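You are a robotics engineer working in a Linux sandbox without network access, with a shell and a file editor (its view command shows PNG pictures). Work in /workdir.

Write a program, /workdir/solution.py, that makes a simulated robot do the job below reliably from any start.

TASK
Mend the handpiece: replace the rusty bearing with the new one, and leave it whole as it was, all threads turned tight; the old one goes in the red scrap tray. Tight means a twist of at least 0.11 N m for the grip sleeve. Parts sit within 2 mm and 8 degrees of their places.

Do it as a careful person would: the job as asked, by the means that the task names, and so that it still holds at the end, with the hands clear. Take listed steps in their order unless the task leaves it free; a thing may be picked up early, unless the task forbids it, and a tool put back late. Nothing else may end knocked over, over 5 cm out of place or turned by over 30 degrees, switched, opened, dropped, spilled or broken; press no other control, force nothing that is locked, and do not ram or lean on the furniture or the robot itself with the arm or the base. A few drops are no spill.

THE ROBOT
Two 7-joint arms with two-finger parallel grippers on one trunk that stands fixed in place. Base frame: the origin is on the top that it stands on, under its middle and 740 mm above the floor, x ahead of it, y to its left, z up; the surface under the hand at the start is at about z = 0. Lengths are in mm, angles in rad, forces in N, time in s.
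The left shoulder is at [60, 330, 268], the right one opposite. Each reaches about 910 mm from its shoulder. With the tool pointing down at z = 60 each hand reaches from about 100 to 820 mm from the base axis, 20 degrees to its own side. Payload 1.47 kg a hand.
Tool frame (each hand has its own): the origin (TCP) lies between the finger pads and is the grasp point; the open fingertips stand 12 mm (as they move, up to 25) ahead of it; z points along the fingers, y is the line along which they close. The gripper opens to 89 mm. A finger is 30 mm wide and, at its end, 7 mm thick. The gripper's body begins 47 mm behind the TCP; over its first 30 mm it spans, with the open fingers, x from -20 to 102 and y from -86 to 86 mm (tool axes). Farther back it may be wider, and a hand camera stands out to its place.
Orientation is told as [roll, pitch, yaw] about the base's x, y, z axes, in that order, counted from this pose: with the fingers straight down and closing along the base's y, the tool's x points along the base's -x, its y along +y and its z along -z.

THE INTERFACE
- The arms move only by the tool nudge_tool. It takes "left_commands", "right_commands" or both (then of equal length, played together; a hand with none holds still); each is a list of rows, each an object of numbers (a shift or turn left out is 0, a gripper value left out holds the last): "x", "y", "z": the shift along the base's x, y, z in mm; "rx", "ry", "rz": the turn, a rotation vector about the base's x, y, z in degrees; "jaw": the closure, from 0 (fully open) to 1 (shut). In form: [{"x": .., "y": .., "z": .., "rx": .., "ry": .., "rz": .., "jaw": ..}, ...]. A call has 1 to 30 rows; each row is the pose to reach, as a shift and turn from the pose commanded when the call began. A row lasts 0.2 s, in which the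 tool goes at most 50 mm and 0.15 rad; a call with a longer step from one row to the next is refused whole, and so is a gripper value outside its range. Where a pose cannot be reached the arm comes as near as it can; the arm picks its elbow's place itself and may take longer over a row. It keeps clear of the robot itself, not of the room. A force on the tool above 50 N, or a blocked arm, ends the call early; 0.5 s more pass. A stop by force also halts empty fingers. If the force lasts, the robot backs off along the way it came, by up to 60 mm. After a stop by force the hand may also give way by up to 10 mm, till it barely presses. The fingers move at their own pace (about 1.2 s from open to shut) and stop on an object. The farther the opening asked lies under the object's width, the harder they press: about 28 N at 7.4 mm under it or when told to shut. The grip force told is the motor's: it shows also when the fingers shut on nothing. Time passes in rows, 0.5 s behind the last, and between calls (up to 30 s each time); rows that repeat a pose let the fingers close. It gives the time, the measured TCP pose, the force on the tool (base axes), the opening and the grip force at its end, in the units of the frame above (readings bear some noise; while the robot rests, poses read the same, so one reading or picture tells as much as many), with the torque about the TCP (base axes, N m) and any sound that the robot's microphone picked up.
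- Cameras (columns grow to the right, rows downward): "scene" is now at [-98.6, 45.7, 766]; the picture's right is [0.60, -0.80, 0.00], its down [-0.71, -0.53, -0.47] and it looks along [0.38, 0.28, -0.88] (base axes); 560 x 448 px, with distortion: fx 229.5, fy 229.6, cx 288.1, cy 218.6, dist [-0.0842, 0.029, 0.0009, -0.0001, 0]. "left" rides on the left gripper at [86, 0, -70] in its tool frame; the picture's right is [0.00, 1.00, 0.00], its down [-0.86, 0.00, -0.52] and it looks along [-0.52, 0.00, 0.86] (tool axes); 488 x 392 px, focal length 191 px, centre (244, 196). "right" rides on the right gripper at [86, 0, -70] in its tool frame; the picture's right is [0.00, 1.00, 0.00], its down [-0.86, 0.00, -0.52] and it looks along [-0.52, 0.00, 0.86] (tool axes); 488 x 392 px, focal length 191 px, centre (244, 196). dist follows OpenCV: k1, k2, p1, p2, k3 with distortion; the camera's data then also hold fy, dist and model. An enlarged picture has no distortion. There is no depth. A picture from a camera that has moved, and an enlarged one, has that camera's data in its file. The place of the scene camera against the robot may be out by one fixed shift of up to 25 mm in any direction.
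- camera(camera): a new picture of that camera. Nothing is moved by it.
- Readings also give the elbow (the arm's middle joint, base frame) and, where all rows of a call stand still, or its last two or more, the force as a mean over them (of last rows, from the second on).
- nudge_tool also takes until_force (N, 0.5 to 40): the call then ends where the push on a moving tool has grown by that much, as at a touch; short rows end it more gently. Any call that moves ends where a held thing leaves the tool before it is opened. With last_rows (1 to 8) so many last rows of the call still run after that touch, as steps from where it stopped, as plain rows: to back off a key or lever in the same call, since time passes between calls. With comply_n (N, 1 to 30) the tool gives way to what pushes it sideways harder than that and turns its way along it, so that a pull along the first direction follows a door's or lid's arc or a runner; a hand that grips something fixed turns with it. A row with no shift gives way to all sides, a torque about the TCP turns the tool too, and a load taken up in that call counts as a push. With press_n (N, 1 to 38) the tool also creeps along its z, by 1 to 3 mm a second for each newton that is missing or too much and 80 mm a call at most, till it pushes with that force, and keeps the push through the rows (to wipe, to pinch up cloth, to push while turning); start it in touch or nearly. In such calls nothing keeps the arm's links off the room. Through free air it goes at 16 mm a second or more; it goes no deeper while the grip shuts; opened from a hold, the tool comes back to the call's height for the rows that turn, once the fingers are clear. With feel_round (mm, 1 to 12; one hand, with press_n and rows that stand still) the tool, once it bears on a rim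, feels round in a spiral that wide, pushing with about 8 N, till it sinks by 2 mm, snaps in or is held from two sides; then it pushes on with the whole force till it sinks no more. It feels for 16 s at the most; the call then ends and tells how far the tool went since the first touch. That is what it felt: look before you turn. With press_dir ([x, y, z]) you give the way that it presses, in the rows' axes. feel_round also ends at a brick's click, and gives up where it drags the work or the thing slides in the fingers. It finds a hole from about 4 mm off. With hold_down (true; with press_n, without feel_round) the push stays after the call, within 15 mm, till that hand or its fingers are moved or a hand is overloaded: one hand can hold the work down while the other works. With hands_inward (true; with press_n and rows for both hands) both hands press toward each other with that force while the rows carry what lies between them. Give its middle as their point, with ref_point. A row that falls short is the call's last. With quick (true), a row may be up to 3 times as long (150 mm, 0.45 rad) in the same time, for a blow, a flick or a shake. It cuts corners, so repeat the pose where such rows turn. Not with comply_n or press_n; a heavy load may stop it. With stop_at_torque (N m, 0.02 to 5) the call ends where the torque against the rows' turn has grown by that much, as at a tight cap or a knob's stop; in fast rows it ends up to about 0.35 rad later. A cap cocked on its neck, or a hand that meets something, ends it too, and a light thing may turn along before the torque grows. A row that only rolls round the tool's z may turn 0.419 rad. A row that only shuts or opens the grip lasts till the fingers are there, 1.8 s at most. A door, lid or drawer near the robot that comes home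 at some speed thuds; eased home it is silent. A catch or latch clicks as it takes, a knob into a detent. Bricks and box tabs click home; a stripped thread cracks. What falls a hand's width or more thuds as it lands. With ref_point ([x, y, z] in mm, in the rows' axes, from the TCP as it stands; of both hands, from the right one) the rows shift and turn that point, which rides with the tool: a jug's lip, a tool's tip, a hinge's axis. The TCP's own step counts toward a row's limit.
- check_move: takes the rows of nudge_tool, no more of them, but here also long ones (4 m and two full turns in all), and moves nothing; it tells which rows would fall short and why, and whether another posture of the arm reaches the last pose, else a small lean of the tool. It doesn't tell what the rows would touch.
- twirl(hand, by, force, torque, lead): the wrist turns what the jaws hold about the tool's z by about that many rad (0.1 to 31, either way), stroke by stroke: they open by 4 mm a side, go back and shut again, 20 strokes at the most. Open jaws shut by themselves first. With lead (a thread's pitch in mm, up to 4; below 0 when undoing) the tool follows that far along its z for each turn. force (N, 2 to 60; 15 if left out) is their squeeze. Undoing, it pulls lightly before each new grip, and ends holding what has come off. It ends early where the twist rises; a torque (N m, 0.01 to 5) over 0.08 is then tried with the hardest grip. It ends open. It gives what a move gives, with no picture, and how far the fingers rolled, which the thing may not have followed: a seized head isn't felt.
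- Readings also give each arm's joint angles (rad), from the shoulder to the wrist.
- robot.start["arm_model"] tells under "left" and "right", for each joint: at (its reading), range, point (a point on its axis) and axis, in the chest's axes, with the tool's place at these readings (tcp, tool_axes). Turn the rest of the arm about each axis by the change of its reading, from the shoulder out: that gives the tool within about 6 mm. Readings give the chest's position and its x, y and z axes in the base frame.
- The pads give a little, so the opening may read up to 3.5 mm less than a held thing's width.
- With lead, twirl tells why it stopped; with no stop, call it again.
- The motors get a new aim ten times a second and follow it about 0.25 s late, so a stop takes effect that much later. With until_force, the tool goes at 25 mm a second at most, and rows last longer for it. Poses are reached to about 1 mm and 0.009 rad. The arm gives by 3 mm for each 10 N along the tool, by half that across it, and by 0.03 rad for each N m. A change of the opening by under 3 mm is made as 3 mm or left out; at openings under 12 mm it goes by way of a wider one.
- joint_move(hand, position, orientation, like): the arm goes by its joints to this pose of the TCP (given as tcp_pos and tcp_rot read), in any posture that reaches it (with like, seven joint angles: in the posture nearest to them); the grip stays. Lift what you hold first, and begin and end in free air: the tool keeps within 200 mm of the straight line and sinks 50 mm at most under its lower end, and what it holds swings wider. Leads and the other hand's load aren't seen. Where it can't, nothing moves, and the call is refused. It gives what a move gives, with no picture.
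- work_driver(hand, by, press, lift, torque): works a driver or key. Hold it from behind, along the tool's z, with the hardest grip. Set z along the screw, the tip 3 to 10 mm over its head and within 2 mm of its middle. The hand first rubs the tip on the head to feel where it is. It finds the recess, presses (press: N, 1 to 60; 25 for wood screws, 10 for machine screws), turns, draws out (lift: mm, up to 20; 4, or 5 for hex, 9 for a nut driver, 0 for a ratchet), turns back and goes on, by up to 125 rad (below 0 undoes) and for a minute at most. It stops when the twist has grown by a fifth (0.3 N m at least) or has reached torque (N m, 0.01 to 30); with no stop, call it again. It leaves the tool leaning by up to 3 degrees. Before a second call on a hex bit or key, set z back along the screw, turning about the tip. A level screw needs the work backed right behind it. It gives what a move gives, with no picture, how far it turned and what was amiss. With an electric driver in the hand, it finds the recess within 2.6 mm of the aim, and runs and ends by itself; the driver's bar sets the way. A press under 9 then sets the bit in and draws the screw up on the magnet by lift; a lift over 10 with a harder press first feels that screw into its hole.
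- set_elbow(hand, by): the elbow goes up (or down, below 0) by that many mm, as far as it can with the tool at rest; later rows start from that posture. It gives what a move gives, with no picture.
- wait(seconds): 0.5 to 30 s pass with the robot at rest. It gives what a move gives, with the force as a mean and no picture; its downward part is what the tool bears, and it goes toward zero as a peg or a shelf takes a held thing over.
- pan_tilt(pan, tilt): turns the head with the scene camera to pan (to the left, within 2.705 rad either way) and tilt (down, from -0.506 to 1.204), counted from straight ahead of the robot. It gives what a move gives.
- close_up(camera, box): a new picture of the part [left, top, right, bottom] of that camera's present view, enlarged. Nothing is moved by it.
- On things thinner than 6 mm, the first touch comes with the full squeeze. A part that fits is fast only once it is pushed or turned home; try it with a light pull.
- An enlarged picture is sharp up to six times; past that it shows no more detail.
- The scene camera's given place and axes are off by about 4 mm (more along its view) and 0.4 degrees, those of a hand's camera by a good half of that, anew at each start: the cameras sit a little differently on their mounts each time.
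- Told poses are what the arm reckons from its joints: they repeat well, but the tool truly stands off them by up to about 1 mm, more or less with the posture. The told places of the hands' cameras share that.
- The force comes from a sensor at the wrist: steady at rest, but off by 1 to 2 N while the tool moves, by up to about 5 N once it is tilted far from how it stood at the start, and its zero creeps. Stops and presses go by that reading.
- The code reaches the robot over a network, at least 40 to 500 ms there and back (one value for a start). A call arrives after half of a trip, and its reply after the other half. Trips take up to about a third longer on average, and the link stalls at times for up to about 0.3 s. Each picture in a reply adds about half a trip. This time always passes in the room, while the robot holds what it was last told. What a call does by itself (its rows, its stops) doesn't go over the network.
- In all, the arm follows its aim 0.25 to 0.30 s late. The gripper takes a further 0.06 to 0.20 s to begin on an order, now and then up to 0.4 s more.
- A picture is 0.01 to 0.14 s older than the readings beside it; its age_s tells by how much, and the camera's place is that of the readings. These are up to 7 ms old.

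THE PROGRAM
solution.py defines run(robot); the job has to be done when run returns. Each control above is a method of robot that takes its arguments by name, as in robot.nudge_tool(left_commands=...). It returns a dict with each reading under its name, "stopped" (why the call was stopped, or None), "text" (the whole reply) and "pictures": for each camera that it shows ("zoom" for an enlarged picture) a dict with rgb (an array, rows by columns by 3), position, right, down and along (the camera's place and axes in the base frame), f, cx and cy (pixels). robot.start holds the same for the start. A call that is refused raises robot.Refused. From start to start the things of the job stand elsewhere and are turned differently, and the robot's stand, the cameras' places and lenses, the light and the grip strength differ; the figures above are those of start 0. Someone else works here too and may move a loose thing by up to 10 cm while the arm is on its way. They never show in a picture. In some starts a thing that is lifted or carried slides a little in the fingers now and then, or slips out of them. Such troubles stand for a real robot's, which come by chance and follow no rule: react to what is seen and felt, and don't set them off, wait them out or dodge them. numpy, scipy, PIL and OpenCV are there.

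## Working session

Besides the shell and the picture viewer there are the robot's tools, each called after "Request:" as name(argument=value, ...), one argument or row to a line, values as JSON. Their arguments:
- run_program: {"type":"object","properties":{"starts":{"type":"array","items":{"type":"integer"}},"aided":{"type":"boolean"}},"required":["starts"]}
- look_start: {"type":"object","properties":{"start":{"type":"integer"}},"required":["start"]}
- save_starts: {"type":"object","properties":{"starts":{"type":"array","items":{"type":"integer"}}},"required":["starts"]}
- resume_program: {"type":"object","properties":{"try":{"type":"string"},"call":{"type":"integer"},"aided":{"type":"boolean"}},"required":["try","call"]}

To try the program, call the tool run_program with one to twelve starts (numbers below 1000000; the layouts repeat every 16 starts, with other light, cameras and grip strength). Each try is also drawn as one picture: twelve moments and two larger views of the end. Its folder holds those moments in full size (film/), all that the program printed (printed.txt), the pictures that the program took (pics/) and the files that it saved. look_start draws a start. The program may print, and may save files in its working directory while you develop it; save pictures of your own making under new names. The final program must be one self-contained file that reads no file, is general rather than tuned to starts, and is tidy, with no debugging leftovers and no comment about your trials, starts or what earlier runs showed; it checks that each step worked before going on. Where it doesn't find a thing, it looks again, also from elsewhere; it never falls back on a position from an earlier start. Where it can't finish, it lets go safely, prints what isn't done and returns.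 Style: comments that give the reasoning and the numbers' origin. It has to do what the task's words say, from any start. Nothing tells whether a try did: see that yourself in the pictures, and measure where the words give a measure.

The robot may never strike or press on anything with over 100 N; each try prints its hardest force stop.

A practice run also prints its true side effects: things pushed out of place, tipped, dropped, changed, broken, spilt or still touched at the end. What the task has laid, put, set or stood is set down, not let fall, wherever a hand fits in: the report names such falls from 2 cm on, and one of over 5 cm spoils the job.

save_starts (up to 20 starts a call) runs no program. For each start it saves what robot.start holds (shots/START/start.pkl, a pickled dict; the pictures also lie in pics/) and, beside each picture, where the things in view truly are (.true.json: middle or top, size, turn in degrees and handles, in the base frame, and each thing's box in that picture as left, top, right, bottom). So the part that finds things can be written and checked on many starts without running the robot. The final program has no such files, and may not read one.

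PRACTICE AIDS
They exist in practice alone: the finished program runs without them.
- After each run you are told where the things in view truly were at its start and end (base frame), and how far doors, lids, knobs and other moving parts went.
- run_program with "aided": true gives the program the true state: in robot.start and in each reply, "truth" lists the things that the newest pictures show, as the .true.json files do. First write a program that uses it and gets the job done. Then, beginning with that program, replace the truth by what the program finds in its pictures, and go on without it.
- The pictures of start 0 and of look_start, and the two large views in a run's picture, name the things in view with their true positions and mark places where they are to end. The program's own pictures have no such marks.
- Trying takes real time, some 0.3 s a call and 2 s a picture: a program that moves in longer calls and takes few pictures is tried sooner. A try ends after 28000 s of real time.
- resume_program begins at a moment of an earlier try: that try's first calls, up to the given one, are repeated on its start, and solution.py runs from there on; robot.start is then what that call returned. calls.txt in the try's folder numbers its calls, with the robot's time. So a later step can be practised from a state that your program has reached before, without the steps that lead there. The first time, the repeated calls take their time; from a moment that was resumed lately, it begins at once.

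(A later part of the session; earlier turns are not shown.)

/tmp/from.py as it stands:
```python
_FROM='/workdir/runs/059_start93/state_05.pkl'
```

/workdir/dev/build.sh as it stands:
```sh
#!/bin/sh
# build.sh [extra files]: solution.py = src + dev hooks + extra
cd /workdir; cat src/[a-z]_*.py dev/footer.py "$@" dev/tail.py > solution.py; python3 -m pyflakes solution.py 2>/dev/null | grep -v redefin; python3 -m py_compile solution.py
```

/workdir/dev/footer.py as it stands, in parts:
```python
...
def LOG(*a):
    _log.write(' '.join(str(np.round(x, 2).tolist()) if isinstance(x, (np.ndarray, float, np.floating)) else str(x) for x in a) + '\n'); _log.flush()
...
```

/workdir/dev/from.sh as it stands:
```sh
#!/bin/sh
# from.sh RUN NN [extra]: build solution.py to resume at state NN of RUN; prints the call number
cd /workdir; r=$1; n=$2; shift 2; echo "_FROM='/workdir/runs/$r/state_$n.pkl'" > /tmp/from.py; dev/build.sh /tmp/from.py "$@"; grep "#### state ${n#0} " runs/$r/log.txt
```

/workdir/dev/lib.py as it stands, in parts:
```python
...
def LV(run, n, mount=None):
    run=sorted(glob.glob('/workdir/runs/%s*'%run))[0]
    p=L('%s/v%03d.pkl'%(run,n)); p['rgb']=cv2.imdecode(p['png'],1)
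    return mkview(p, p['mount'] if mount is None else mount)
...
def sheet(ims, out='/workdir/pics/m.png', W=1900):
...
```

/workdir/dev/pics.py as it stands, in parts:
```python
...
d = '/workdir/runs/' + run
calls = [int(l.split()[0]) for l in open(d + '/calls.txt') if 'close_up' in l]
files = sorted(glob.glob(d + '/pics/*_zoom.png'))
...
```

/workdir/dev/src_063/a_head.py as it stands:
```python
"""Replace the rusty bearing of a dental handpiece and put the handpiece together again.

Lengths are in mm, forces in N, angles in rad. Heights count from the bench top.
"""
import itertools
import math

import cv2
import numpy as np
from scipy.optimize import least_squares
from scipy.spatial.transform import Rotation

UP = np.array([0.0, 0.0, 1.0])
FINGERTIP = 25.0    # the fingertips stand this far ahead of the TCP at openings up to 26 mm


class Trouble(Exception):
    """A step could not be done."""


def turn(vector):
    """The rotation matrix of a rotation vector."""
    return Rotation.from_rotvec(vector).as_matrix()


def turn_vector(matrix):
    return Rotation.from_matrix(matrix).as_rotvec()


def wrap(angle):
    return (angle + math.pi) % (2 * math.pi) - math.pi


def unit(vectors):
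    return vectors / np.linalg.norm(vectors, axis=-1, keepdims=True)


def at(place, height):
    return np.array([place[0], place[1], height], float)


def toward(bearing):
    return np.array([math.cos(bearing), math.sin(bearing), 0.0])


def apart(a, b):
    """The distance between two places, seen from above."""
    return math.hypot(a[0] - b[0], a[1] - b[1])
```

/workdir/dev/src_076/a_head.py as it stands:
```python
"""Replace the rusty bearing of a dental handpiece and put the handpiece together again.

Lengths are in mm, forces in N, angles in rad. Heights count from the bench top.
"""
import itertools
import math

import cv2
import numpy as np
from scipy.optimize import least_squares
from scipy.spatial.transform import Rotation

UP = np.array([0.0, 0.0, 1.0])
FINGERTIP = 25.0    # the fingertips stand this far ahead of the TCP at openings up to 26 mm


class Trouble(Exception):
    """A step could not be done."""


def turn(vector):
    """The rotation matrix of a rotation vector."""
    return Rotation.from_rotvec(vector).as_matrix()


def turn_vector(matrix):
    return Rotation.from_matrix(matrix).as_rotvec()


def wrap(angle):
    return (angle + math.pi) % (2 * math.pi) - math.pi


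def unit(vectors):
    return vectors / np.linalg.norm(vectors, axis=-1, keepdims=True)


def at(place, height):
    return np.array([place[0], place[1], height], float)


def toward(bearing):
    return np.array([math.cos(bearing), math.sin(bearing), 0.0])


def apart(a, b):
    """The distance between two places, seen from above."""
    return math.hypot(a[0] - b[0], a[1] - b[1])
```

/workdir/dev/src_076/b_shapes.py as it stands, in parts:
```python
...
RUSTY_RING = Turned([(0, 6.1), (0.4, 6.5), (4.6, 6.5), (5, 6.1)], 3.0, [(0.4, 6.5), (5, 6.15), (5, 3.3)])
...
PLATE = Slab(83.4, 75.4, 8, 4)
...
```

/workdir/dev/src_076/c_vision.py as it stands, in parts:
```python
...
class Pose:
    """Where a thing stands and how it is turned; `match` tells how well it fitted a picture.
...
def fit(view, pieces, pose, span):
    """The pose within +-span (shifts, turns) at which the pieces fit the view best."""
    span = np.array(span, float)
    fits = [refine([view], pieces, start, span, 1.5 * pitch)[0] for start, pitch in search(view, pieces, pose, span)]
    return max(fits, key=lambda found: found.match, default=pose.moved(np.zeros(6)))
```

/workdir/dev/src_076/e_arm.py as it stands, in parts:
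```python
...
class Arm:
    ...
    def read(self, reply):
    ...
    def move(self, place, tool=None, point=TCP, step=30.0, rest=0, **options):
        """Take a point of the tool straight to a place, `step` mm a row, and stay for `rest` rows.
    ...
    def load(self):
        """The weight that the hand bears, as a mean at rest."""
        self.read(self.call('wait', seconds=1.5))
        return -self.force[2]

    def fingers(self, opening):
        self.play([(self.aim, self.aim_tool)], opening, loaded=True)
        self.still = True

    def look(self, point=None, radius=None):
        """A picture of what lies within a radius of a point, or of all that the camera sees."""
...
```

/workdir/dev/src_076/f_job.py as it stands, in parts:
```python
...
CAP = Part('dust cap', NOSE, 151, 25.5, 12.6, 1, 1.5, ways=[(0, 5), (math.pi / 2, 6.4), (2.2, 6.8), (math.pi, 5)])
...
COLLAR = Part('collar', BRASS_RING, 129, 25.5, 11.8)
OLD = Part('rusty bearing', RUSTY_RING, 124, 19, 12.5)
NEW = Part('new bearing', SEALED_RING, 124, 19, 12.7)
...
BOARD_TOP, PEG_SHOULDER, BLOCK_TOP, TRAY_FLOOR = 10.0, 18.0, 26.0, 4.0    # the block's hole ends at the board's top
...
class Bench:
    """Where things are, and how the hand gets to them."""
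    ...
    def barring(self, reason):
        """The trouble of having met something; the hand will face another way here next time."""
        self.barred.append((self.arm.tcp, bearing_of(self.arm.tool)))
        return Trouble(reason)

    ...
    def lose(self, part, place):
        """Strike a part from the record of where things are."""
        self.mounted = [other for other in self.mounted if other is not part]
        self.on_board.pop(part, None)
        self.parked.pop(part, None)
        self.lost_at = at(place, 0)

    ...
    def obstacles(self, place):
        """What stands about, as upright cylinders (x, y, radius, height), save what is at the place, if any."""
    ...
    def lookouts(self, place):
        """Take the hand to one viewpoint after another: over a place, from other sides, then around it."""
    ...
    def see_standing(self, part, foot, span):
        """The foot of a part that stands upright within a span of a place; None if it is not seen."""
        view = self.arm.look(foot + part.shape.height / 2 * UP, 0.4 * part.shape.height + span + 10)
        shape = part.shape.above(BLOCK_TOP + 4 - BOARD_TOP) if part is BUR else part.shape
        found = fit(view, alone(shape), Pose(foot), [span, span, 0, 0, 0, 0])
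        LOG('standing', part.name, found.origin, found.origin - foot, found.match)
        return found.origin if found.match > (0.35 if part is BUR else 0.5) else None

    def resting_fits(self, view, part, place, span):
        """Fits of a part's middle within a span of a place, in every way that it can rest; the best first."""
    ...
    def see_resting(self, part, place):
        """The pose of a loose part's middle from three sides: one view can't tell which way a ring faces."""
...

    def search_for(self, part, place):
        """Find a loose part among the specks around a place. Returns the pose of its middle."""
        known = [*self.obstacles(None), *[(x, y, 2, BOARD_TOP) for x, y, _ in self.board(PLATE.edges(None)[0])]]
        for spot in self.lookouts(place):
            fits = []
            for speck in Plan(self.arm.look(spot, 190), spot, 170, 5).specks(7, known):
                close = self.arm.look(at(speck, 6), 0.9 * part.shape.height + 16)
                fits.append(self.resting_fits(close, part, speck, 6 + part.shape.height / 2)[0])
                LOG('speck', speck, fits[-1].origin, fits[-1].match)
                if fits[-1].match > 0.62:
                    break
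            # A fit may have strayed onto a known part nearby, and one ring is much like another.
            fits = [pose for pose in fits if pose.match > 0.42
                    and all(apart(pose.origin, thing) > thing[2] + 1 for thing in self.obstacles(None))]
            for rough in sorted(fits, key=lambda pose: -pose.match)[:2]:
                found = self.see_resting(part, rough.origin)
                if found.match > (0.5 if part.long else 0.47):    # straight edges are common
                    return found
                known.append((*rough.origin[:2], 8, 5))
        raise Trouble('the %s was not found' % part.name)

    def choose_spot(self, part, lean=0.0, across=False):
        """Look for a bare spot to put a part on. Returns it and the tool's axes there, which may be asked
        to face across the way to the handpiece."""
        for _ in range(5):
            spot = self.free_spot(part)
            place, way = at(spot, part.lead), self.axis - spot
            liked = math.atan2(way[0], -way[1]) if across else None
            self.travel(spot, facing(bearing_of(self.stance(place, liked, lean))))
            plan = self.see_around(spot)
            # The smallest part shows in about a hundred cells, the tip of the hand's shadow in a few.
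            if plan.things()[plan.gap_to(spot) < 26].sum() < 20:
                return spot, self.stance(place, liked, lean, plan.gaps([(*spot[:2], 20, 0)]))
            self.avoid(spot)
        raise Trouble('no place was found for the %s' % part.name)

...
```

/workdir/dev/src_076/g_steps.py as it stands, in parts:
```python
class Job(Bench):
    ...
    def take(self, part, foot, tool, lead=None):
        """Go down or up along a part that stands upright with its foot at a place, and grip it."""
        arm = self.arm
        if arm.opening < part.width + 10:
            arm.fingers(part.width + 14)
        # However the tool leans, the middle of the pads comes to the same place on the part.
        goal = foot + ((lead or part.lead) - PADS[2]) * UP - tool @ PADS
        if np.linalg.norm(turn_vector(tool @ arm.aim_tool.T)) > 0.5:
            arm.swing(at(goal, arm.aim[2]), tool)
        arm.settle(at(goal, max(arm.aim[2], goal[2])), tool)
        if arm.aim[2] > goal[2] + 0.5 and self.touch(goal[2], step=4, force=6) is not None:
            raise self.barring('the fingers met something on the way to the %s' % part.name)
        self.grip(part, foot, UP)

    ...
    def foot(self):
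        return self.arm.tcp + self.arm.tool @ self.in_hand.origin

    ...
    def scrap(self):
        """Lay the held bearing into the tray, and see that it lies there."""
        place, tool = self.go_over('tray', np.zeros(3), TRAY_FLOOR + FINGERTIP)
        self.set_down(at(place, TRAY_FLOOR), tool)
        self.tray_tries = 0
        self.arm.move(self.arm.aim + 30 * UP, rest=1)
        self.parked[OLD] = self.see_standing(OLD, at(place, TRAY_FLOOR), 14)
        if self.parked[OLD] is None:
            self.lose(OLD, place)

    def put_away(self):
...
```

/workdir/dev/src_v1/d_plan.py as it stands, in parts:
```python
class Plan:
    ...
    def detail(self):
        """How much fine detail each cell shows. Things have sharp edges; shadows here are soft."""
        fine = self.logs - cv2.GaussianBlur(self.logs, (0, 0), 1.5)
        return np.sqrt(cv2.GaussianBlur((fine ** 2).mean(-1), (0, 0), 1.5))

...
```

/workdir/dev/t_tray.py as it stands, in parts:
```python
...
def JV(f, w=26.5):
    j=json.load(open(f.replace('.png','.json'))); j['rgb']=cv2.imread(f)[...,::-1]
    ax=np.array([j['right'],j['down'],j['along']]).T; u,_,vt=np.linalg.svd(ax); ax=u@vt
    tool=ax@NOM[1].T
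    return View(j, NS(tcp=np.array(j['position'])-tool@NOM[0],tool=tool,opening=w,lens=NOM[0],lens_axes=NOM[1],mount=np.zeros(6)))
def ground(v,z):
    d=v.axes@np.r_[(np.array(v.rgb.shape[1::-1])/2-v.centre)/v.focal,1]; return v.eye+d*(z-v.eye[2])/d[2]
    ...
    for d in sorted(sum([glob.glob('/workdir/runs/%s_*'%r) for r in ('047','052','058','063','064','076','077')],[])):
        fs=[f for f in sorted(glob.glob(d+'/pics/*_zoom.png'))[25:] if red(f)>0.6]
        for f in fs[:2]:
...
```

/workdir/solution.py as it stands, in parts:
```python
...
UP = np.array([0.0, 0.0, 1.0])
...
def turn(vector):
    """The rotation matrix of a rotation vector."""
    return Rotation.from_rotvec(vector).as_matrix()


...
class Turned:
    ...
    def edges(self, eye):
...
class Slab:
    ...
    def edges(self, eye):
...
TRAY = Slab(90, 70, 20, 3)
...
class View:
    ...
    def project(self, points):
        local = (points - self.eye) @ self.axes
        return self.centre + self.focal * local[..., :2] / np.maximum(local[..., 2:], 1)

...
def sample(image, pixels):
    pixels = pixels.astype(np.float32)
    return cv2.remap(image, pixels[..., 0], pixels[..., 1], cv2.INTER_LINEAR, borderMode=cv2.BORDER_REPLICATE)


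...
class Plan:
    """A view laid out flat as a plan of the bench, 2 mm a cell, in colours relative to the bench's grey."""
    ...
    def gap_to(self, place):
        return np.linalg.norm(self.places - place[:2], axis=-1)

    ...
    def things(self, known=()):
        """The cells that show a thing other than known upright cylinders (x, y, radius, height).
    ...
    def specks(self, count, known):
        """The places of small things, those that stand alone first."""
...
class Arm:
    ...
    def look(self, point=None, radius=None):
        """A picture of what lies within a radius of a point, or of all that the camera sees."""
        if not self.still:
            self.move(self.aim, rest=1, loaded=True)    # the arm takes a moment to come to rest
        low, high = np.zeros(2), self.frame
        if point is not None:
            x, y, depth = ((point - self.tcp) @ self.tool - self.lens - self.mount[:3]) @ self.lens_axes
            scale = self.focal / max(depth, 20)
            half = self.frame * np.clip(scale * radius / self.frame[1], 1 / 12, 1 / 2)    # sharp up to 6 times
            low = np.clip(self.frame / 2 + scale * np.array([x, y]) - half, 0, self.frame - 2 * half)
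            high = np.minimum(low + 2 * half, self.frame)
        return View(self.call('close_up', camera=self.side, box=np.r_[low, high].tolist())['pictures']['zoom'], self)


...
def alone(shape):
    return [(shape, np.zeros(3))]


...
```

View /workdir/pics/m.png

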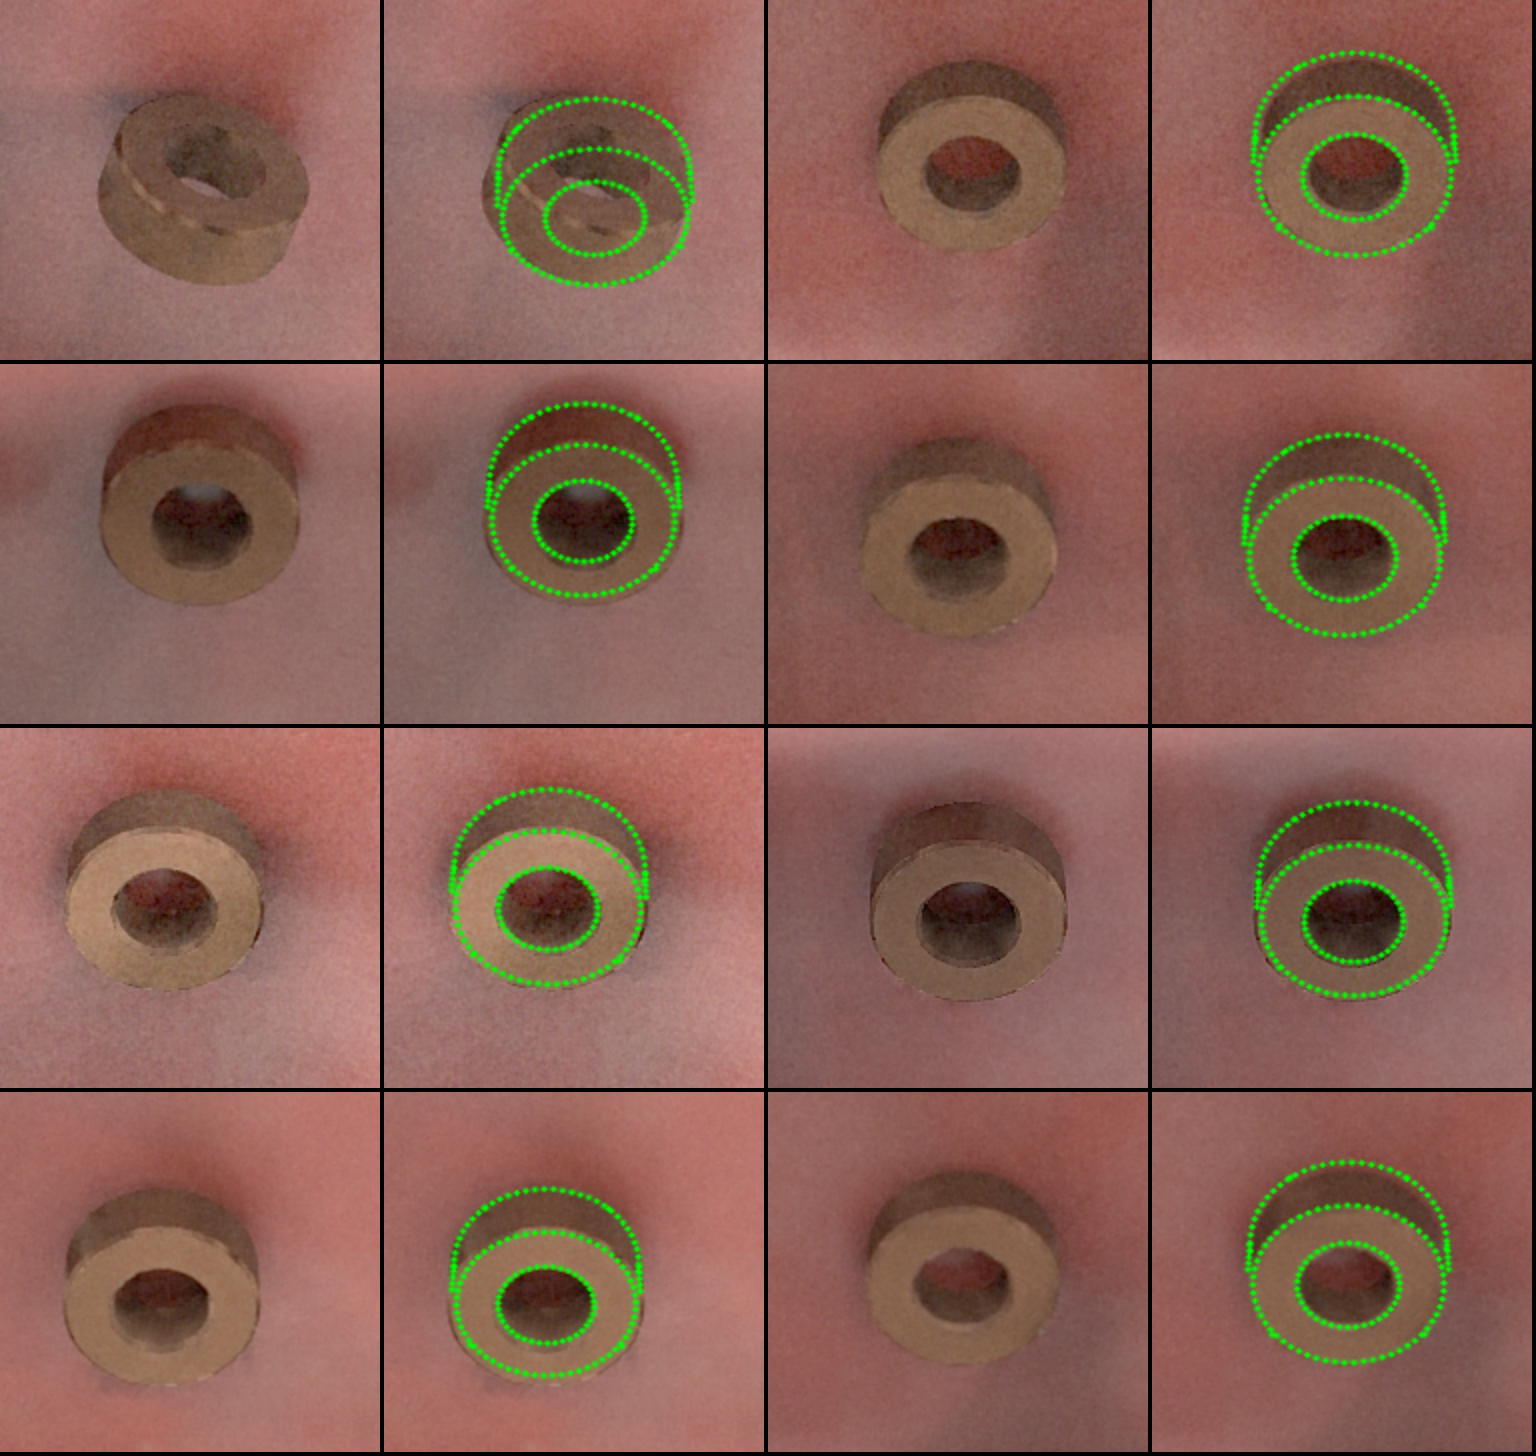

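```bash
cd /workdir && cat > /tmp/t.py <<'EOF'
import sys; sys.path.insert(0,'/workdir/dev')
from t_tray import *
out=pickle.load(open('/tmp/tray.pkl','rb')); ms=[]
for m,f,s,g in out[::2]:
    v=JV(f); foot=at(ground(v,6.5),4)
    for side in (-1,1):
        p=fit(v,alone(RUSTY_RING),Pose(foot+side*21*at(v.axes[:,0],0)+[0,0,0]-6*unit(at(v.axes[:,1],0))),[6,6,0,0,0,0]); ms.append(p.match)
print(np.round(np.sort(ms)[-12:],2))
EOF
./py /tmp/t.py
cat src/a_head.py src/b_shapes.py src/c_vision.py src/e_arm.py > solution.py; cat >> solution.py <<'EOF'

def run(robot):
    r = robot.start
    print(r['text'][:900])
    z = r['left_tcp_pos'][2]
    rows = [{'z': (25.6 - z) * k / 2} for k in (1, 2, 2)] if z < 34 else [{'z': (25.6 - z) * min(k, 2) / 2} for k in (1, 2, 3)]
    r = robot.nudge_tool(left_commands=rows, until_force=6)
    print(r['text'][:1500])
EOF
```

```text
[0.1  0.1  0.1  0.1  0.1  0.1  0.11 0.12 0.12 0.13 0.13 0.16]
```

Request:
resume_program(
  try="077_start151",
  call=400,
  aided=true,
)

```text
start 151: the program ran to its end; ended at 935 s after 1 calls; force stops 0; side effects: none; picture: runs/078_start151/film.png
truly, at the start (base frame, mm): trimming bur middle [265.0, 172.0, 169.0], turned -90.0 degrees; grip sleeve middle [265.0, 172.0, 118.0], turned -90.0 degrees; dust cap middle [265.0, 172.0, 156.0], turned -90.0 degrees; scrap top [233.0, 79.0, 4.0], turned -176.0 degrees; red scrap tray middle [233.0, 79.0, 10.0], turned -176.0 degrees
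truly, at the end (base frame, mm): trimming bur middle [420.0, 151.0, 36.0], turned 163.0 degrees; grip sleeve middle [265.0, 172.0, 118.0], turned -82.0 degrees; dust cap middle [333.0, 265.0, 5.0], turned 32.0 degrees; scrap top [233.0, 79.0, 4.0], turned -176.0 degrees; parts board middle [404.0, 163.0, 13.0], turned -128.0 degrees; red scrap tray middle [233.0, 79.0, 10.0], turned -176.0 degrees; handpiece leaflet middle [597.0, 174.0, 133.0], turned -90.0 degrees; yellow lower cast middle [249.0, -57.0, 17.0], turned -90.0 degrees; upper articulator frame middle [403.0, -100.0, 10.0], turned -90.0 degrees; black mounting plate middle [250.0, -152.0, 7.0], turned -90.0 degrees
time_s: 933.2
left_tcp_pos: [334.4, 264.7, 25.8]
left_tcp_rot: [0.002, 0.002, -2.602]
left_force: [0.3, -0.3, 0.4]
left_wrist_torque: [0.06, 0.01, 0.01]
left_opening: 26.4
left_grasp_force: 0.0
left_joint angles: [-0.01, -0.143, 0.274, 2.916, 0.11, 0.361, 0.696]
left_elbow: [68.9, 316.0, 565.2]
right_tcp_pos: [125.9, -704.3, 449.6]
right_tcp_rot: [-0.003, -0.004, 1.747]
right_force: [0.3, -0.9, 0.2]
right_wrist_torque: [0.14, 0.05, -0.01]
right_opening: 88.7
right_grasp_force: 0.2
right_joint angles: [-1.358, -0.246, -0.031, 1.655, -0.005, 1.737, 0.003]
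right_elbow: [53.9, -310.1, 565.0]
left joints allow a turn about the tool's z of: [4.014, -2.793]
chest position: [-0.1, -0.0, 267.9]
chest axes: [[1.0, 0.0, 0.0], [0.0, 1.0, 0.0], [0.0, 0.0, 1.0]]
head pan, tilt: [0.237, 1.089]
stopped in row 8 (left hand): the force on the tool changed by as much as was asked; the commanded pose now li
time_s: 934.7
left_tcp_pos: [334.4, 264.7, 25.8]
left_tcp_rot: [0.002, 0.002, -2.602]
left_force: [0.2, -0.3, 0.3]
left_wrist_torque: [0.06, 0.01, 0.0]
left_opening: 26.4
left_grasp_force: 0.0
left_joint angles: [-0.01, -0.141, 0.274, 2.916, 0.11, 0.363, 0.696]
left_elbow: [68.9, 316.0, 565.2]
right_tcp_pos: [125.9, -704.3, 449.6]
right_tcp_rot: [-0.003, -0.004, 1.747]
right_force: [0.4, -1.0, 0.2]
right_wrist_torque: [0.16, 0.06, 0.0]
right_opening: 88.7
right_grasp_force: 0.1
right_joint angles: [-1.358, -0.246, -0.031, 1.655, -0.005, 1.737, 0.003]
right_elbow: [53.9, -310.1, 565.0]
left joints allow a turn about the tool's z of: [4.014, -2.793]
chest position: [-0.1, -0.0, 267.9]
chest axes: [[1.0, 0.0, 0.0], [0.0, 1.0, 0.0], [0.0, 0.0, 1.0]]
head pan, tilt: [0.237, 1.089]
```

```bash
cd /workdir && cp dev/final_076.py solution.py && cat > /tmp/t.py <<'EOF'
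import sys; sys.path.insert(0,'/workdir/dev')
from t_tray import *
d='/workdir/runs/077_start141'
calls=[int(l.split()[0]) for l in open(d+'/calls.txt') if 'close_up' in l]; files=sorted(glob.glob(d+'/pics/*_zoom.png'))
tray=Pose([351,201,0],turn(math.radians(-133)*UP)); ims=[]
for c in (236,253,284,298):
    v=JV(files[calls.index(c)]); spot=np.array([351,201,0.])
    p=Plan(v,spot,80,5); known=[(x,y,2,20) for x,y,_ in tray(TRAY.edges(None)[0][::2])]
    fresh=p.things(known); detail=np.minimum(p.detail,0.04)*fresh
    score=(cv2.GaussianBlur(detail,(0,0),2)-cv2.GaussianBlur(detail,(0,0),8))*fresh
    m=p.gap_to(spot)<8
    print(c,'score',score[m].max().round(4),'detail',p.detail[m].max().round(3),'floor',np.median(p.detail[(p.gap_to(spot)<22)&(p.gap_to(spot)>14)]).round(3),'hue',np.degrees(p.hue[m].min()).round(),np.degrees(np.median(p.hue[(p.gap_to(spot)<22)&(p.gap_to(spot)>14)])).round(), [np.round(s[:2]) for s in p.specks(7,known)])
    rgb=sample(v.rgb,v.project(np.dstack([p.places,np.full(p.places.shape[:2],5)])))[...,::-1]
    g=lambda a:np.dstack([np.clip(a,0,255)]*3)
    ims+=[cv2.resize(i.astype(np.uint8),None,fx=4,fy=4,interpolation=cv2.INTER_NEAREST) for i in (rgb,g(p.detail*4000),g(detail*6000),g(score*25000))]
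sheet(ims,W=1350)
EOF
./py /tmp/t.py
```

```text
236 score 0.0128 detail 0.089 floor 0.022 hue -29.0 -8.0 [array([349., 163.]), array([387., 207.]), array([355., 237.]), array([271., 169.]), array([283., 187.]), array([313., 193.]), array([361., 177.])]
253 score 0.0123 detail 0.178 floor 0.024 hue -30.0 -7.0 [array([271., 171.]), array([387., 209.]), array([347., 165.]), array([355., 239.]), array([315., 193.]), array([361., 179.]), array([375., 193.])]
284 score 0.0089 detail 0.097 floor 0.017 hue -27.0 -7.0 [array([359., 189.]), array([377., 223.]), array([373., 205.]), array([349., 173.]), array([341., 141.]), array([385., 171.])]
298 score 0.0124 detail 0.131 floor 0.023 hue -30.0 -7.0 [array([271., 171.]), array([387., 209.]), array([347., 165.]), array([355., 241.]), array([375., 195.]), array([323., 185.]), array([361., 179.])]
```

View /workdir/pics/m.png

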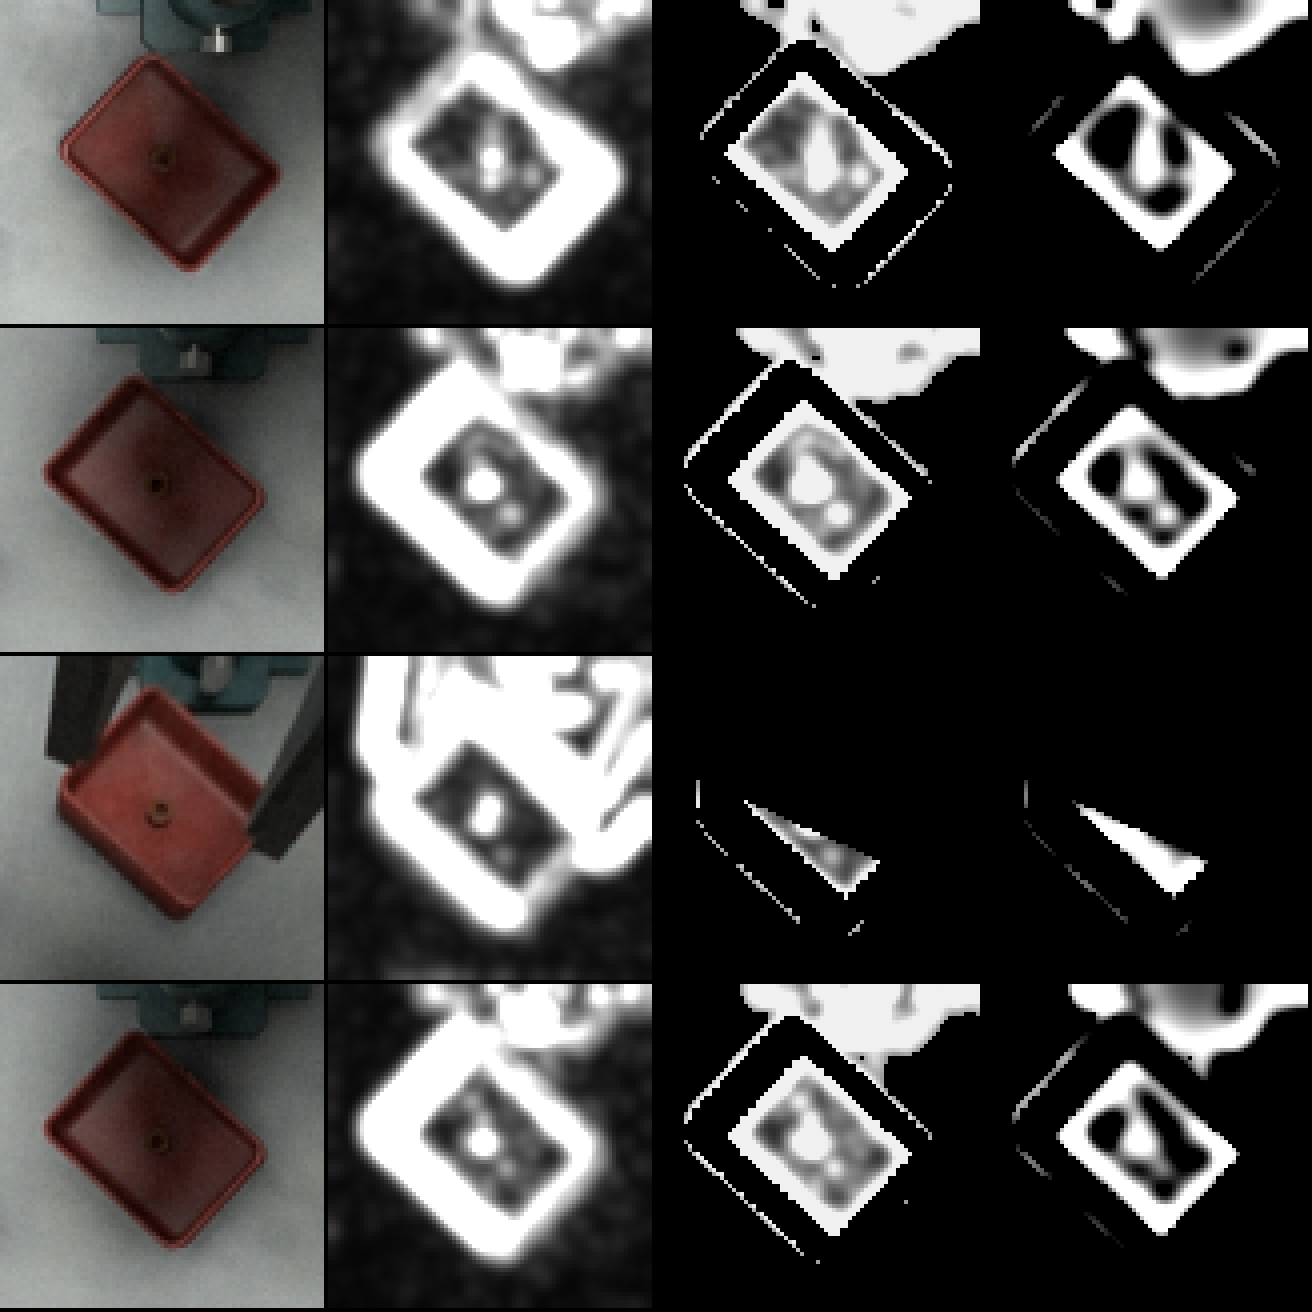

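```bash
cd /workdir && cat > /tmp/t.py <<'EOF'
import sys; sys.path.insert(0,'/workdir/dev')
from t_tray import *
B=Bench.__new__(Bench); B.ground=lambda p:4.0
out=pickle.load(open('/tmp/tray.pkl','rb')); ms=[]
for m,f,s,g in out[:10]:
    v=JV(f); foot=at(ground(v,6.5),4); t=time.time()
    p=B.resting_fits(v,OLD,foot,14)[0]; t=time.time()-t
    fl=[B.resting_fits(v,OLD,foot+side*24*at(v.axes[:,0],0)-6*unit(at(v.axes[:,1],0)),6)[0].match for side in (-1,1)]
    print('%.2f -> %.2f tilt %.1f  false %s  %.1fs'%(m,p.match,p.tilt,np.round(fl,2),t))
# whole-floor search from travel height
d='/workdir/runs/077_start141'
calls=[int(l.split()[0]) for l in open(d+'/calls.txt') if 'close_up' in l]; files=sorted(glob.glob(d+'/pics/*_zoom.png'))
floor=Pose([351,201,4],turn(math.radians(-133)*UP))
for c in (290,297,299):
    v=JV(files[calls.index(c)])
    for part in (OLD,NEW,COLLAR,CAP):
        p=fit(v,alone(part.shape),floor,[38,28,0,0,0,0]); print(c,part.name,np.round(p.origin,1),'%.2f'%p.match)
for run,n in (('074',5),('074',14),('074',26),('074',51),('074',73),('074',84),('075',5)):
    v=LV(run,n)
    for part in (OLD,NEW,COLLAR,CAP):
        p=fit(v,alone(part.shape),floor,[38,28,0,0,0,0]); print(run,n,part.name,np.round(p.origin,1),'%.2f'%p.match)
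EOF
./py /tmp/t.py
```

```text
0.20 -> 0.71 tilt 1.6  false [0.1  0.15]  1.2s
0.44 -> 0.44 tilt 0.0  false [0.19 0.17]  1.1s
0.50 -> 0.50 tilt 0.0  false [0.13 0.18]  1.2s
0.52 -> 0.52 tilt 0.0  false [0.13 0.12]  1.2s
0.52 -> 0.52 tilt 0.0  false [0.21 0.13]  1.2s
0.53 -> 0.53 tilt 0.0  false [0.1  0.16]  1.3s
0.55 -> 0.55 tilt 0.0  false [0.14 0.06]  1.1s
0.56 -> 0.56 tilt 0.0  false [0.14 0.12]  1.1s
0.57 -> 0.57 tilt 0.0  false [0.16 0.08]  1.1s
0.58 -> 0.58 tilt 0.0  false [0.28 0.22]  1.1s
290 rusty bearing [349.4 200.5   4. ] 0.78
290 new bearing [349.4 200.6   4. ] 0.40
290 collar [349.1 199.9   4. ] 0.51
290 dust cap [349.3 200.8   4. ] 0.41
297 rusty bearing [349.3 199.5   4. ] 0.85
297 new bearing [349.7 199.7   4. ] 0.41
297 collar [350.  200.5   4. ] 0.48
297 dust cap [349.2 199.4   4. ] 0.50
299 rusty bearing [349.3 199.6   4. ] 0.82
299 new bearing [349.6 199.7   4. ] 0.54
299 collar [349.9 200.2   4. ] 0.61
299 dust cap [349.3 199.5   4. ] 0.51
074 5 rusty bearing [350.8 199.2   4. ] 0.91
074 5 new bearing [350.8 199.5   4. ] 0.51
074 5 collar [351.3 199.    4. ] 0.68
074 5 dust cap [350.7 199.4   4. ] 0.59
074 14 rusty bearing [350.8 199.2   4. ] 0.94
074 14 new bearing [335.2 217.3   4. ] 0.83
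074 14 collar [335.2 217.7   4. ] 0.77
074 14 dust cap [335.8 218.2   4. ] 0.63
074 26 rusty bearing [346.5 158.8   4. ] 0.30
074 26 new bearing [313.9 191.9   4. ] 0.28
074 26 collar [348.1 161.8   4. ] 0.29
074 26 dust cap [314.9 192.    4. ] 0.23
074 51 rusty bearing [346.4 158.5   4. ] 0.31
074 51 new bearing [313. 193.   4.] 0.29
074 51 collar [391.  207.9   4. ] 0.27
074 51 dust cap [313.1 191.9   4. ] 0.27
074 73 rusty bearing [342.9 161.5   4. ] 0.85
074 73 new bearing [342.7 161.1   4. ] 0.72
074 73 collar [343.2 161.7   4. ] 0.76
074 73 dust cap [343.9 163.    4. ] 0.59
074 84 rusty bearing [343.9 159.7   4. ] 0.88
074 84 new bearing [343.5 159.2   4. ] 0.73
074 84 collar [344. 160.   4.] 0.78
074 84 dust cap [343.4 159.    4. ] 0.64
075 5 rusty bearing [350.9 199.1   4. ] 0.95
075 5 new bearing [350.9 199.2   4. ] 0.56
075 5 collar [351.5 198.8   4. ] 0.70
075 5 dust cap [350.8 199.2   4. ] 0.58
```

```bash
cd /workdir && cat > /tmp/e.py <<'EOF'
def rep(a,b):
    global s
    assert s.count(a)==1,(s.count(a),a)
    s=s.replace(a,b)
p='/workdir/src/g_steps.py'; s=open(p).read()
rep("""            raise self.barring('the fingers met something on the way to the %s' % part.name)
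""","""            # The tool stands off its told place by up to 1 mm, so at the very end the fingertips may meet the ground.
            if arm.tcp[2] > goal[2] + 1.2:
                raise self.barring('the fingers met something on the way to the %s' % part.name)
            arm.move(arm.aim + 0.5 * UP, rest=1)
""")
rep("""        self.parked[OLD] = self.see_standing(OLD, at(place, TRAY_FLOOR), 14)
        if self.parked[OLD] is None:
            self.lose(OLD, place)
""","""        found = self.resting_fits(self.arm.look(at(place, TRAY_FLOOR), 26), OLD, place, 14)[0]
        LOG('in tray', found.origin, found.match)
        self.parked[OLD] = at(found.origin, TRAY_FLOOR)
        if found.match < 0.35:    # brown on red has faint edges
            self.lose(OLD, place)
""")
open(p,'w').write(s)
p='/workdir/src/f_job.py'; s=open(p).read()
a=s.index("    def search_for(self, part, place):"); b=s.index("    def choose_spot(")
s=s[:a]+'''    def specks_in_tray(self, part):
        """The tray's dark corners outdo any speck in it, so look over its floor for the part's own shape."""
        floor = Pose(at(self.tray.origin, TRAY_FLOOR), self.tray.axes)
        found = fit(self.arm.look(floor.origin, 60), alone(part.shape), floor, np.r_[TRAY.half - 7, 0, 0, 0, 0])
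        LOG('tray speck', found.origin, found.match)
        return [at(found.origin, 0)] if found.match > 0.38 else []

    def search_for(self, part, place):
        """Find a loose part among the specks around a place. Returns the pose of its middle."""
        others = self.obstacles(None)
        known = [*others, *[(x, y, 2, BOARD_TOP) for x, y, _ in self.board(PLATE.edges(None)[0])]]
        for spot in self.lookouts(place):
            specks, fits = Plan(self.arm.look(spot, 190), spot, 170, 5).specks(7, known), []
            if apart(spot, self.tray.origin) < 120 and not part.long:
                specks = self.specks_in_tray(part) + specks
            for speck in specks:
                close = self.arm.look(at(speck, 6), 0.9 * part.shape.height + 16)
                pose = self.resting_fits(close, part, speck, 6 + part.shape.height / 2)[0]
                LOG('speck', speck, pose.origin, pose.match)
                # A fit may have strayed onto a known part nearby, and one ring is much like another.
                if pose.match > 0.42 and all(apart(pose.origin, thing) > thing[2] + 1 for thing in others):
                    fits.append(pose)
                    if pose.match > 0.62:
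                        break
            for rough in sorted(fits, key=lambda pose: -pose.match)[:2]:
                found = self.see_resting(part, rough.origin)
                if found.match > (0.5 if part.long else 0.47):    # straight edges are common
                    return found
                known.append((*rough.origin[:2], 8, 5))
        raise Trouble('the %s was not found' % part.name)

'''+s[b:]
open(p,'w').write(s)
EOF
./py /tmp/e.py
cat dev/drop.py; cat dev/footer.py | head -80; ls runs | tail -30 | tr '\n' ' '; ls runs/059_start93/*.pkl | grep state; grep "#### state" runs/059_start93/log.txt runs/067_start121/log.txt
```

```text
# ---- dev: let go of parts in mid air at random moments ----
import random as _rnd
_DROP = dict(p=0.14, most=1, parts=None)
_dropped = {}; _job = []; _rng = _rnd.Random()
_ji4 = Job.__init__
def _ji5(self, robot):
    _ji4(self, robot); _job.append(self); _rng.seed(_DROP.get('seed', 0) + int(1e3 * self.arms[0].lens.sum() + 10 * self.arms[0].tcp.sum() + np.sum(robot.start['pictures']['left']['rgb'] if 'left' in robot.start['pictures'] else 0)))
Job.__init__ = _ji5
_play = Arm.play
def _pl(self, poses, opening=None, loaded=False, **options):
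    j = _job[0]; p = j.held
    if p and opening is None and not loaded and 'step' not in options and _dropped.get(p.name, 0) < _DROP['most'] and j.laying is None \
            and (_DROP['parts'] is None or p.name in _DROP['parts']) and j.foot()[2] > (165 if apart(self.aim, j.axis) < 20 else 30) and (apart(self.aim, j.axis) > 8 or len(poses) > 3) and _rng.random() < _DROP['p'] * (1 + len(poses) / 6):
        _dropped[p.name] = _dropped.get(p.name, 0) + 1
        k = _rng.randrange(len(poses))
        if k: _play(self, poses[:k])
        LOG('@@@@ dropping', p.name, j.foot())
        _play(self, poses[k:k + 3], p.width + 8, loaded=True)
        _play(self, [(self.aim, self.aim_tool)], 0, loaded=True)
        return False
    return _play(self, poses, opening, loaded, **options)
Arm.play = _pl
_ji6 = Job.__init__
def _ji7(self, robot):
    _ji6(self, robot)
    if _DROP['parts'] is None:
        _DROP['parts'] = _rng.sample(_DROP.get('among', sorted(_PARTS)), _DROP.get('count', 2))
    LOG('@@ will drop', _DROP['parts'])
Job.__init__ = _ji7

# ---- development hooks ----
import pickle as _pk, time as _tm
_n = [0]
_log = open('log.txt', 'w')
def LOG(*a):
    _log.write(' '.join(str(np.round(x, 2).tolist()) if isinstance(x, (np.ndarray, float, np.floating)) else str(x) for x in a) + '\n'); _log.flush()
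_vinit = View.__init__
def _vi(self, picture, arm):
    _vinit(self, picture, arm)
    _n[0] += 1; self.id = _n[0]
    d = {k: picture[k] for k in ('position', 'right', 'down', 'along', 'f', 'cx', 'cy')}
    d.update(png=cv2.imencode('.png', np.asarray(picture['rgb'], np.uint8))[1], pose=(arm.tcp, arm.tool), w=arm.opening, mount=arm.mount.copy(), lens=(arm.lens, arm.lens_axes))
    _pk.dump(d, open('v%03d.pkl' % _n[0], 'wb'))
    LOG('view', _n[0])
View.__init__ = _vi
_read = Arm.read
def _rd(self, reply):
    _read(self, reply)
    txt = [l for l in reply.get('text', '').split('\n') if l.strip() and 'joints allow' not in l and 'force on the tool changed' not in l and not l.startswith(('time_s', 'left_', 'right_', 'chest', 'head pan'))]
    if not reply.get('pictures'):
        LOG('  %s t%.0f c%d' % (self.side[0], reply['time_s'], _calls[0]), self.tcp, 'b%.0f' % math.degrees(math.atan2(self.tool[1, 0], self.tool[0, 0])), 'tilt', (1000*self.tool[:2, 2]).round(), 'F', self.force, 'q137', np.array(self.joints)[[0, 2, 6]].round(1), 'w', self.opening, ' | '.join(txt)[:400])
    return reply
Arm.read = _rd
_truth = {}
def _tr(reply):
    out = []
    for t in reply.get('truth') or []:
        v = (tuple(t.get('centre', t.get('top', ()))), t.get('tilt'))
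        if t['name'] == 'grip sleeve' and _truth.get('turn') != t.get('yaw'): _truth['turn'] = t.get('yaw'); LOG('   TURN', {k: x for k, x in t.items() if k not in ('box', 'name')})
        if _truth.get(t['name']) != v: out.append('%s %s tilt %s' % (t['name'], list(map(int, v[0])), v[1]))
        _truth[t['name']] = v
    if out: LOG('   TRUE', '; '.join(out))
class _Spy:
    def __init__(s, r): s._r = r; s.n = 0; _tr(r.start)
    def __getattr__(s, k):
        f = getattr(s._r, k)
        if not callable(f) or k == 'Refused': return f
        def g(**kw):
            rep = f(**kw); s.n += 1; _calls[0] = s.n; _tr(rep); return rep
        return g
_calls = [0]
_fit = fit; _refine = refine; _depth = [0]; _fits = []
def _keep(views, pieces, pose):
    names = {id(v): k for k, v in globals().items() if isinstance(v, (Turned, Slab))}
    _fits.append(([getattr(v, 'id', 0) for v in views], [(names.get(id(s)), o) for s, o in pieces], pose.origin.copy(), pose.axes.copy(), pose.match))
    _pk.dump(_fits, open('fits.pkl', 'wb'))
def fit(view, pieces, pose, span):
    _depth[0] += 1
    try: r = _fit(view, pieces, pose, span)
    finally: _depth[0] -= 1
    _keep([view], pieces, r); return r
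def refine(views, pieces, *a, **k):
    r = _refine(views, pieces, *a, **k)
    if not _depth[0]: _keep(views, pieces, r[0])
    return r

_PARTS = {p.name: p for p in (BUR, CAP, SLEEVE, COLLAR, OLD, NEW)}
class _P(_pk.Pickler):
    def persistent_id(s, o):
        if isinstance(o, Part): return ('part', o.name)
        if isinstance(o, _Spy): return ('robot',)
        if isinstance(o, (Pose, Plan, Arm)): return ('obj', type(o).__name__, id(o), {k: v for k, v in o.__dict__.items() if k != 'reply'})
def KEEP(job, steps):
    with open('state_%02d.pkl' % len(steps), 'wb') as f: _P(f).dump(job.__dict__)
    LOG('#### state', len(steps), 'call', _calls[0], steps[0][0])
_FROM = None
def RESUME(job, steps):
    return steps if _FROM is None else steps[-int(_FROM[-6:-4]):]
_jinit = Job.__init__
def _ji(self, robot):
    if _FROM is None: return _jinit(self, robot)
    made = {}
    class U(_pk.Unpickler):
        def persistent_load(s, p):
            if p[0] == 'part': return _PARTS[p[1]]
            if p[0] == 'robot': return robot
            if p[2] not in made:
                o = made[p[2]] = object.__new__(globals()[p[1]]); o.__dict__.update(p[3])
            return made[p[2]]
071_start121 072_start121 073_start121 074_start93 075_start93 076_start128 076_start129 076_start130 076_start131 076_start132 076_start133 076_start134 076_start135 076_start136 076_start137 076_start138 076_start139 077_start140 077_start141 077_start142 077_start143 077_start144 077_start145 077_start146 077_start147 077_start148 077_start149 077_start150 077_start151 078_start151 runs/059_start93/state_01.pkl
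runs/059_start93/state_02.pkl
runs/059_start93/state_03.pkl
runs/059_start93/state_04.pkl
runs/059_start93/state_05.pkl
runs/059_start93/state_06.pkl
runs/059_start93/state_07.pkl
runs/059_start93/state_08.pkl
runs/059_start93/state_09.pkl
runs/059_start93/state_10.pkl
runs/059_start93/state_11.pkl
runs/059_start93/state_12.pkl
runs/059_start93/log.txt:#### state 12 call 0 find the handpiece, the parts board and the scrap tray
runs/059_start93/log.txt:#### state 11 call 6 measure the camera
runs/059_start93/log.txt:#### state 10 call 29 take off the bur
runs/059_start93/log.txt:#### state 9 call 56 take off the dust cap
runs/059_start93/log.txt:#### state 8 call 308 take off the grip sleeve
runs/059_start93/log.txt:#### state 7 call 352 take off the collar
runs/059_start93/log.txt:#### state 6 call 379 take off the rusty bearing
runs/059_start93/log.txt:#### state 5 call 437 fit the new bearing
runs/059_start93/log.txt:#### state 4 call 490 fit the collar
runs/059_start93/log.txt:#### state 3 call 521 fit the grip sleeve
runs/059_start93/log.txt:#### state 2 call 579 fit the dust cap
runs/059_start93/log.txt:#### state 1 call 631 fit the bur
runs/067_start121/log.txt:#### state 12 call 0 find the handpiece, the parts board and the scrap tray
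runs/067_start121/log.txt:#### state 11 call 6 measure the camera
runs/067_start121/log.txt:#### state 10 call 29 take off the bur
runs/067_start121/log.txt:#### state 9 call 59 take off the dust cap
runs/067_start121/log.txt:#### state 8 call 134 take off the grip sleeve
runs/067_start121/log.txt:#### state 7 call 176 take off the collar
runs/067_start121/log.txt:#### state 6 call 204 take off the rusty bearing
runs/067_start121/log.txt:#### state 5 call 259 fit the new bearing
```

```bash
cd /workdir && cat > /tmp/oldtray.py <<'EOF'
_once = []
_sd = Job.set_down
def _set_down(self, place, tool):
    if self.held is OLD and not _once:
        _once.append(1)
        self.arm.move(at(place + self.tray.axes @ [14, -6, 0], 90), tool)
        _pl0 = self.arm.holding; self.arm.holding = 0; self.arm.fingers(26); self.arm.fingers(0); self.arm.holding = _pl0
        LOG('@@@@ dropped')
        raise Trouble('the part has left the fingers')
    return _sd(self, place, tool)
Job.set_down = _set_down
_tk = Job.take
def _take(self, part, foot, tool, lead=None):
    if part is COLLAR and foot[2] < 5:
        LOG('@@@@ low take'); lead -= 1.1
    return _tk(self, part, foot, tool, lead)
Job.take = _take
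def RESUME(job, steps):
    return steps[-6:-3]
EOF
dev/from.sh 059_start93 06 /tmp/oldtray.py
```

```text
#### state 6 call 379 take off the rusty bearing
```

Request:
resume_program(
  try="059_start93",
  call=379,
  aided=true,
)

```text
start 93: the program ran to its end; ended at 1407 s after 256 calls; force stops 0; side effects: none; picture: runs/079_start93/film.png
truly, at the start (base frame, mm): trimming bur middle [265.0, 222.0, 169.0], turned -90.0 degrees; grip sleeve middle [265.0, 222.0, 118.0], turned -90.0 degrees; dust cap middle [265.0, 222.0, 156.0], turned -90.0 degrees; scrap top [351.0, 201.0, 4.0], turned -133.0 degrees; parts board middle [310.0, 336.0, 13.0], turned -105.0 degrees; yellow lower cast middle [249.0, -7.0, 17.0], turned -90.0 degrees; red scrap tray middle [351.0, 201.0, 10.0], turned -133.0 degrees
truly, at the end (base frame, mm): new bearing middle [265.0, 222.0, 127.0], turned -64.0 degrees; brass collar middle [265.0, 222.0, 133.0], turned -92.0 degrees; trimming bur middle [330.0, 333.0, 36.0], turned -64.0 degrees; grip sleeve middle [406.0, 292.0, 32.0], turned -51.0 degrees; dust cap middle [393.0, 96.0, 5.0], turned 159.0 degrees; scrap top [351.0, 201.0, 4.0], turned -133.0 degrees; red scrap tray middle [351.0, 201.0, 10.0], turned -133.0 degrees; parts board middle [310.0, 337.0, 13.0], turned -104.0 degrees; handpiece leaflet middle [584.0, 222.0, 133.0], turned -90.0 degrees
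Done: the new bearing is in, the handpiece is whole and tight, the old bearing is in the tray.
```

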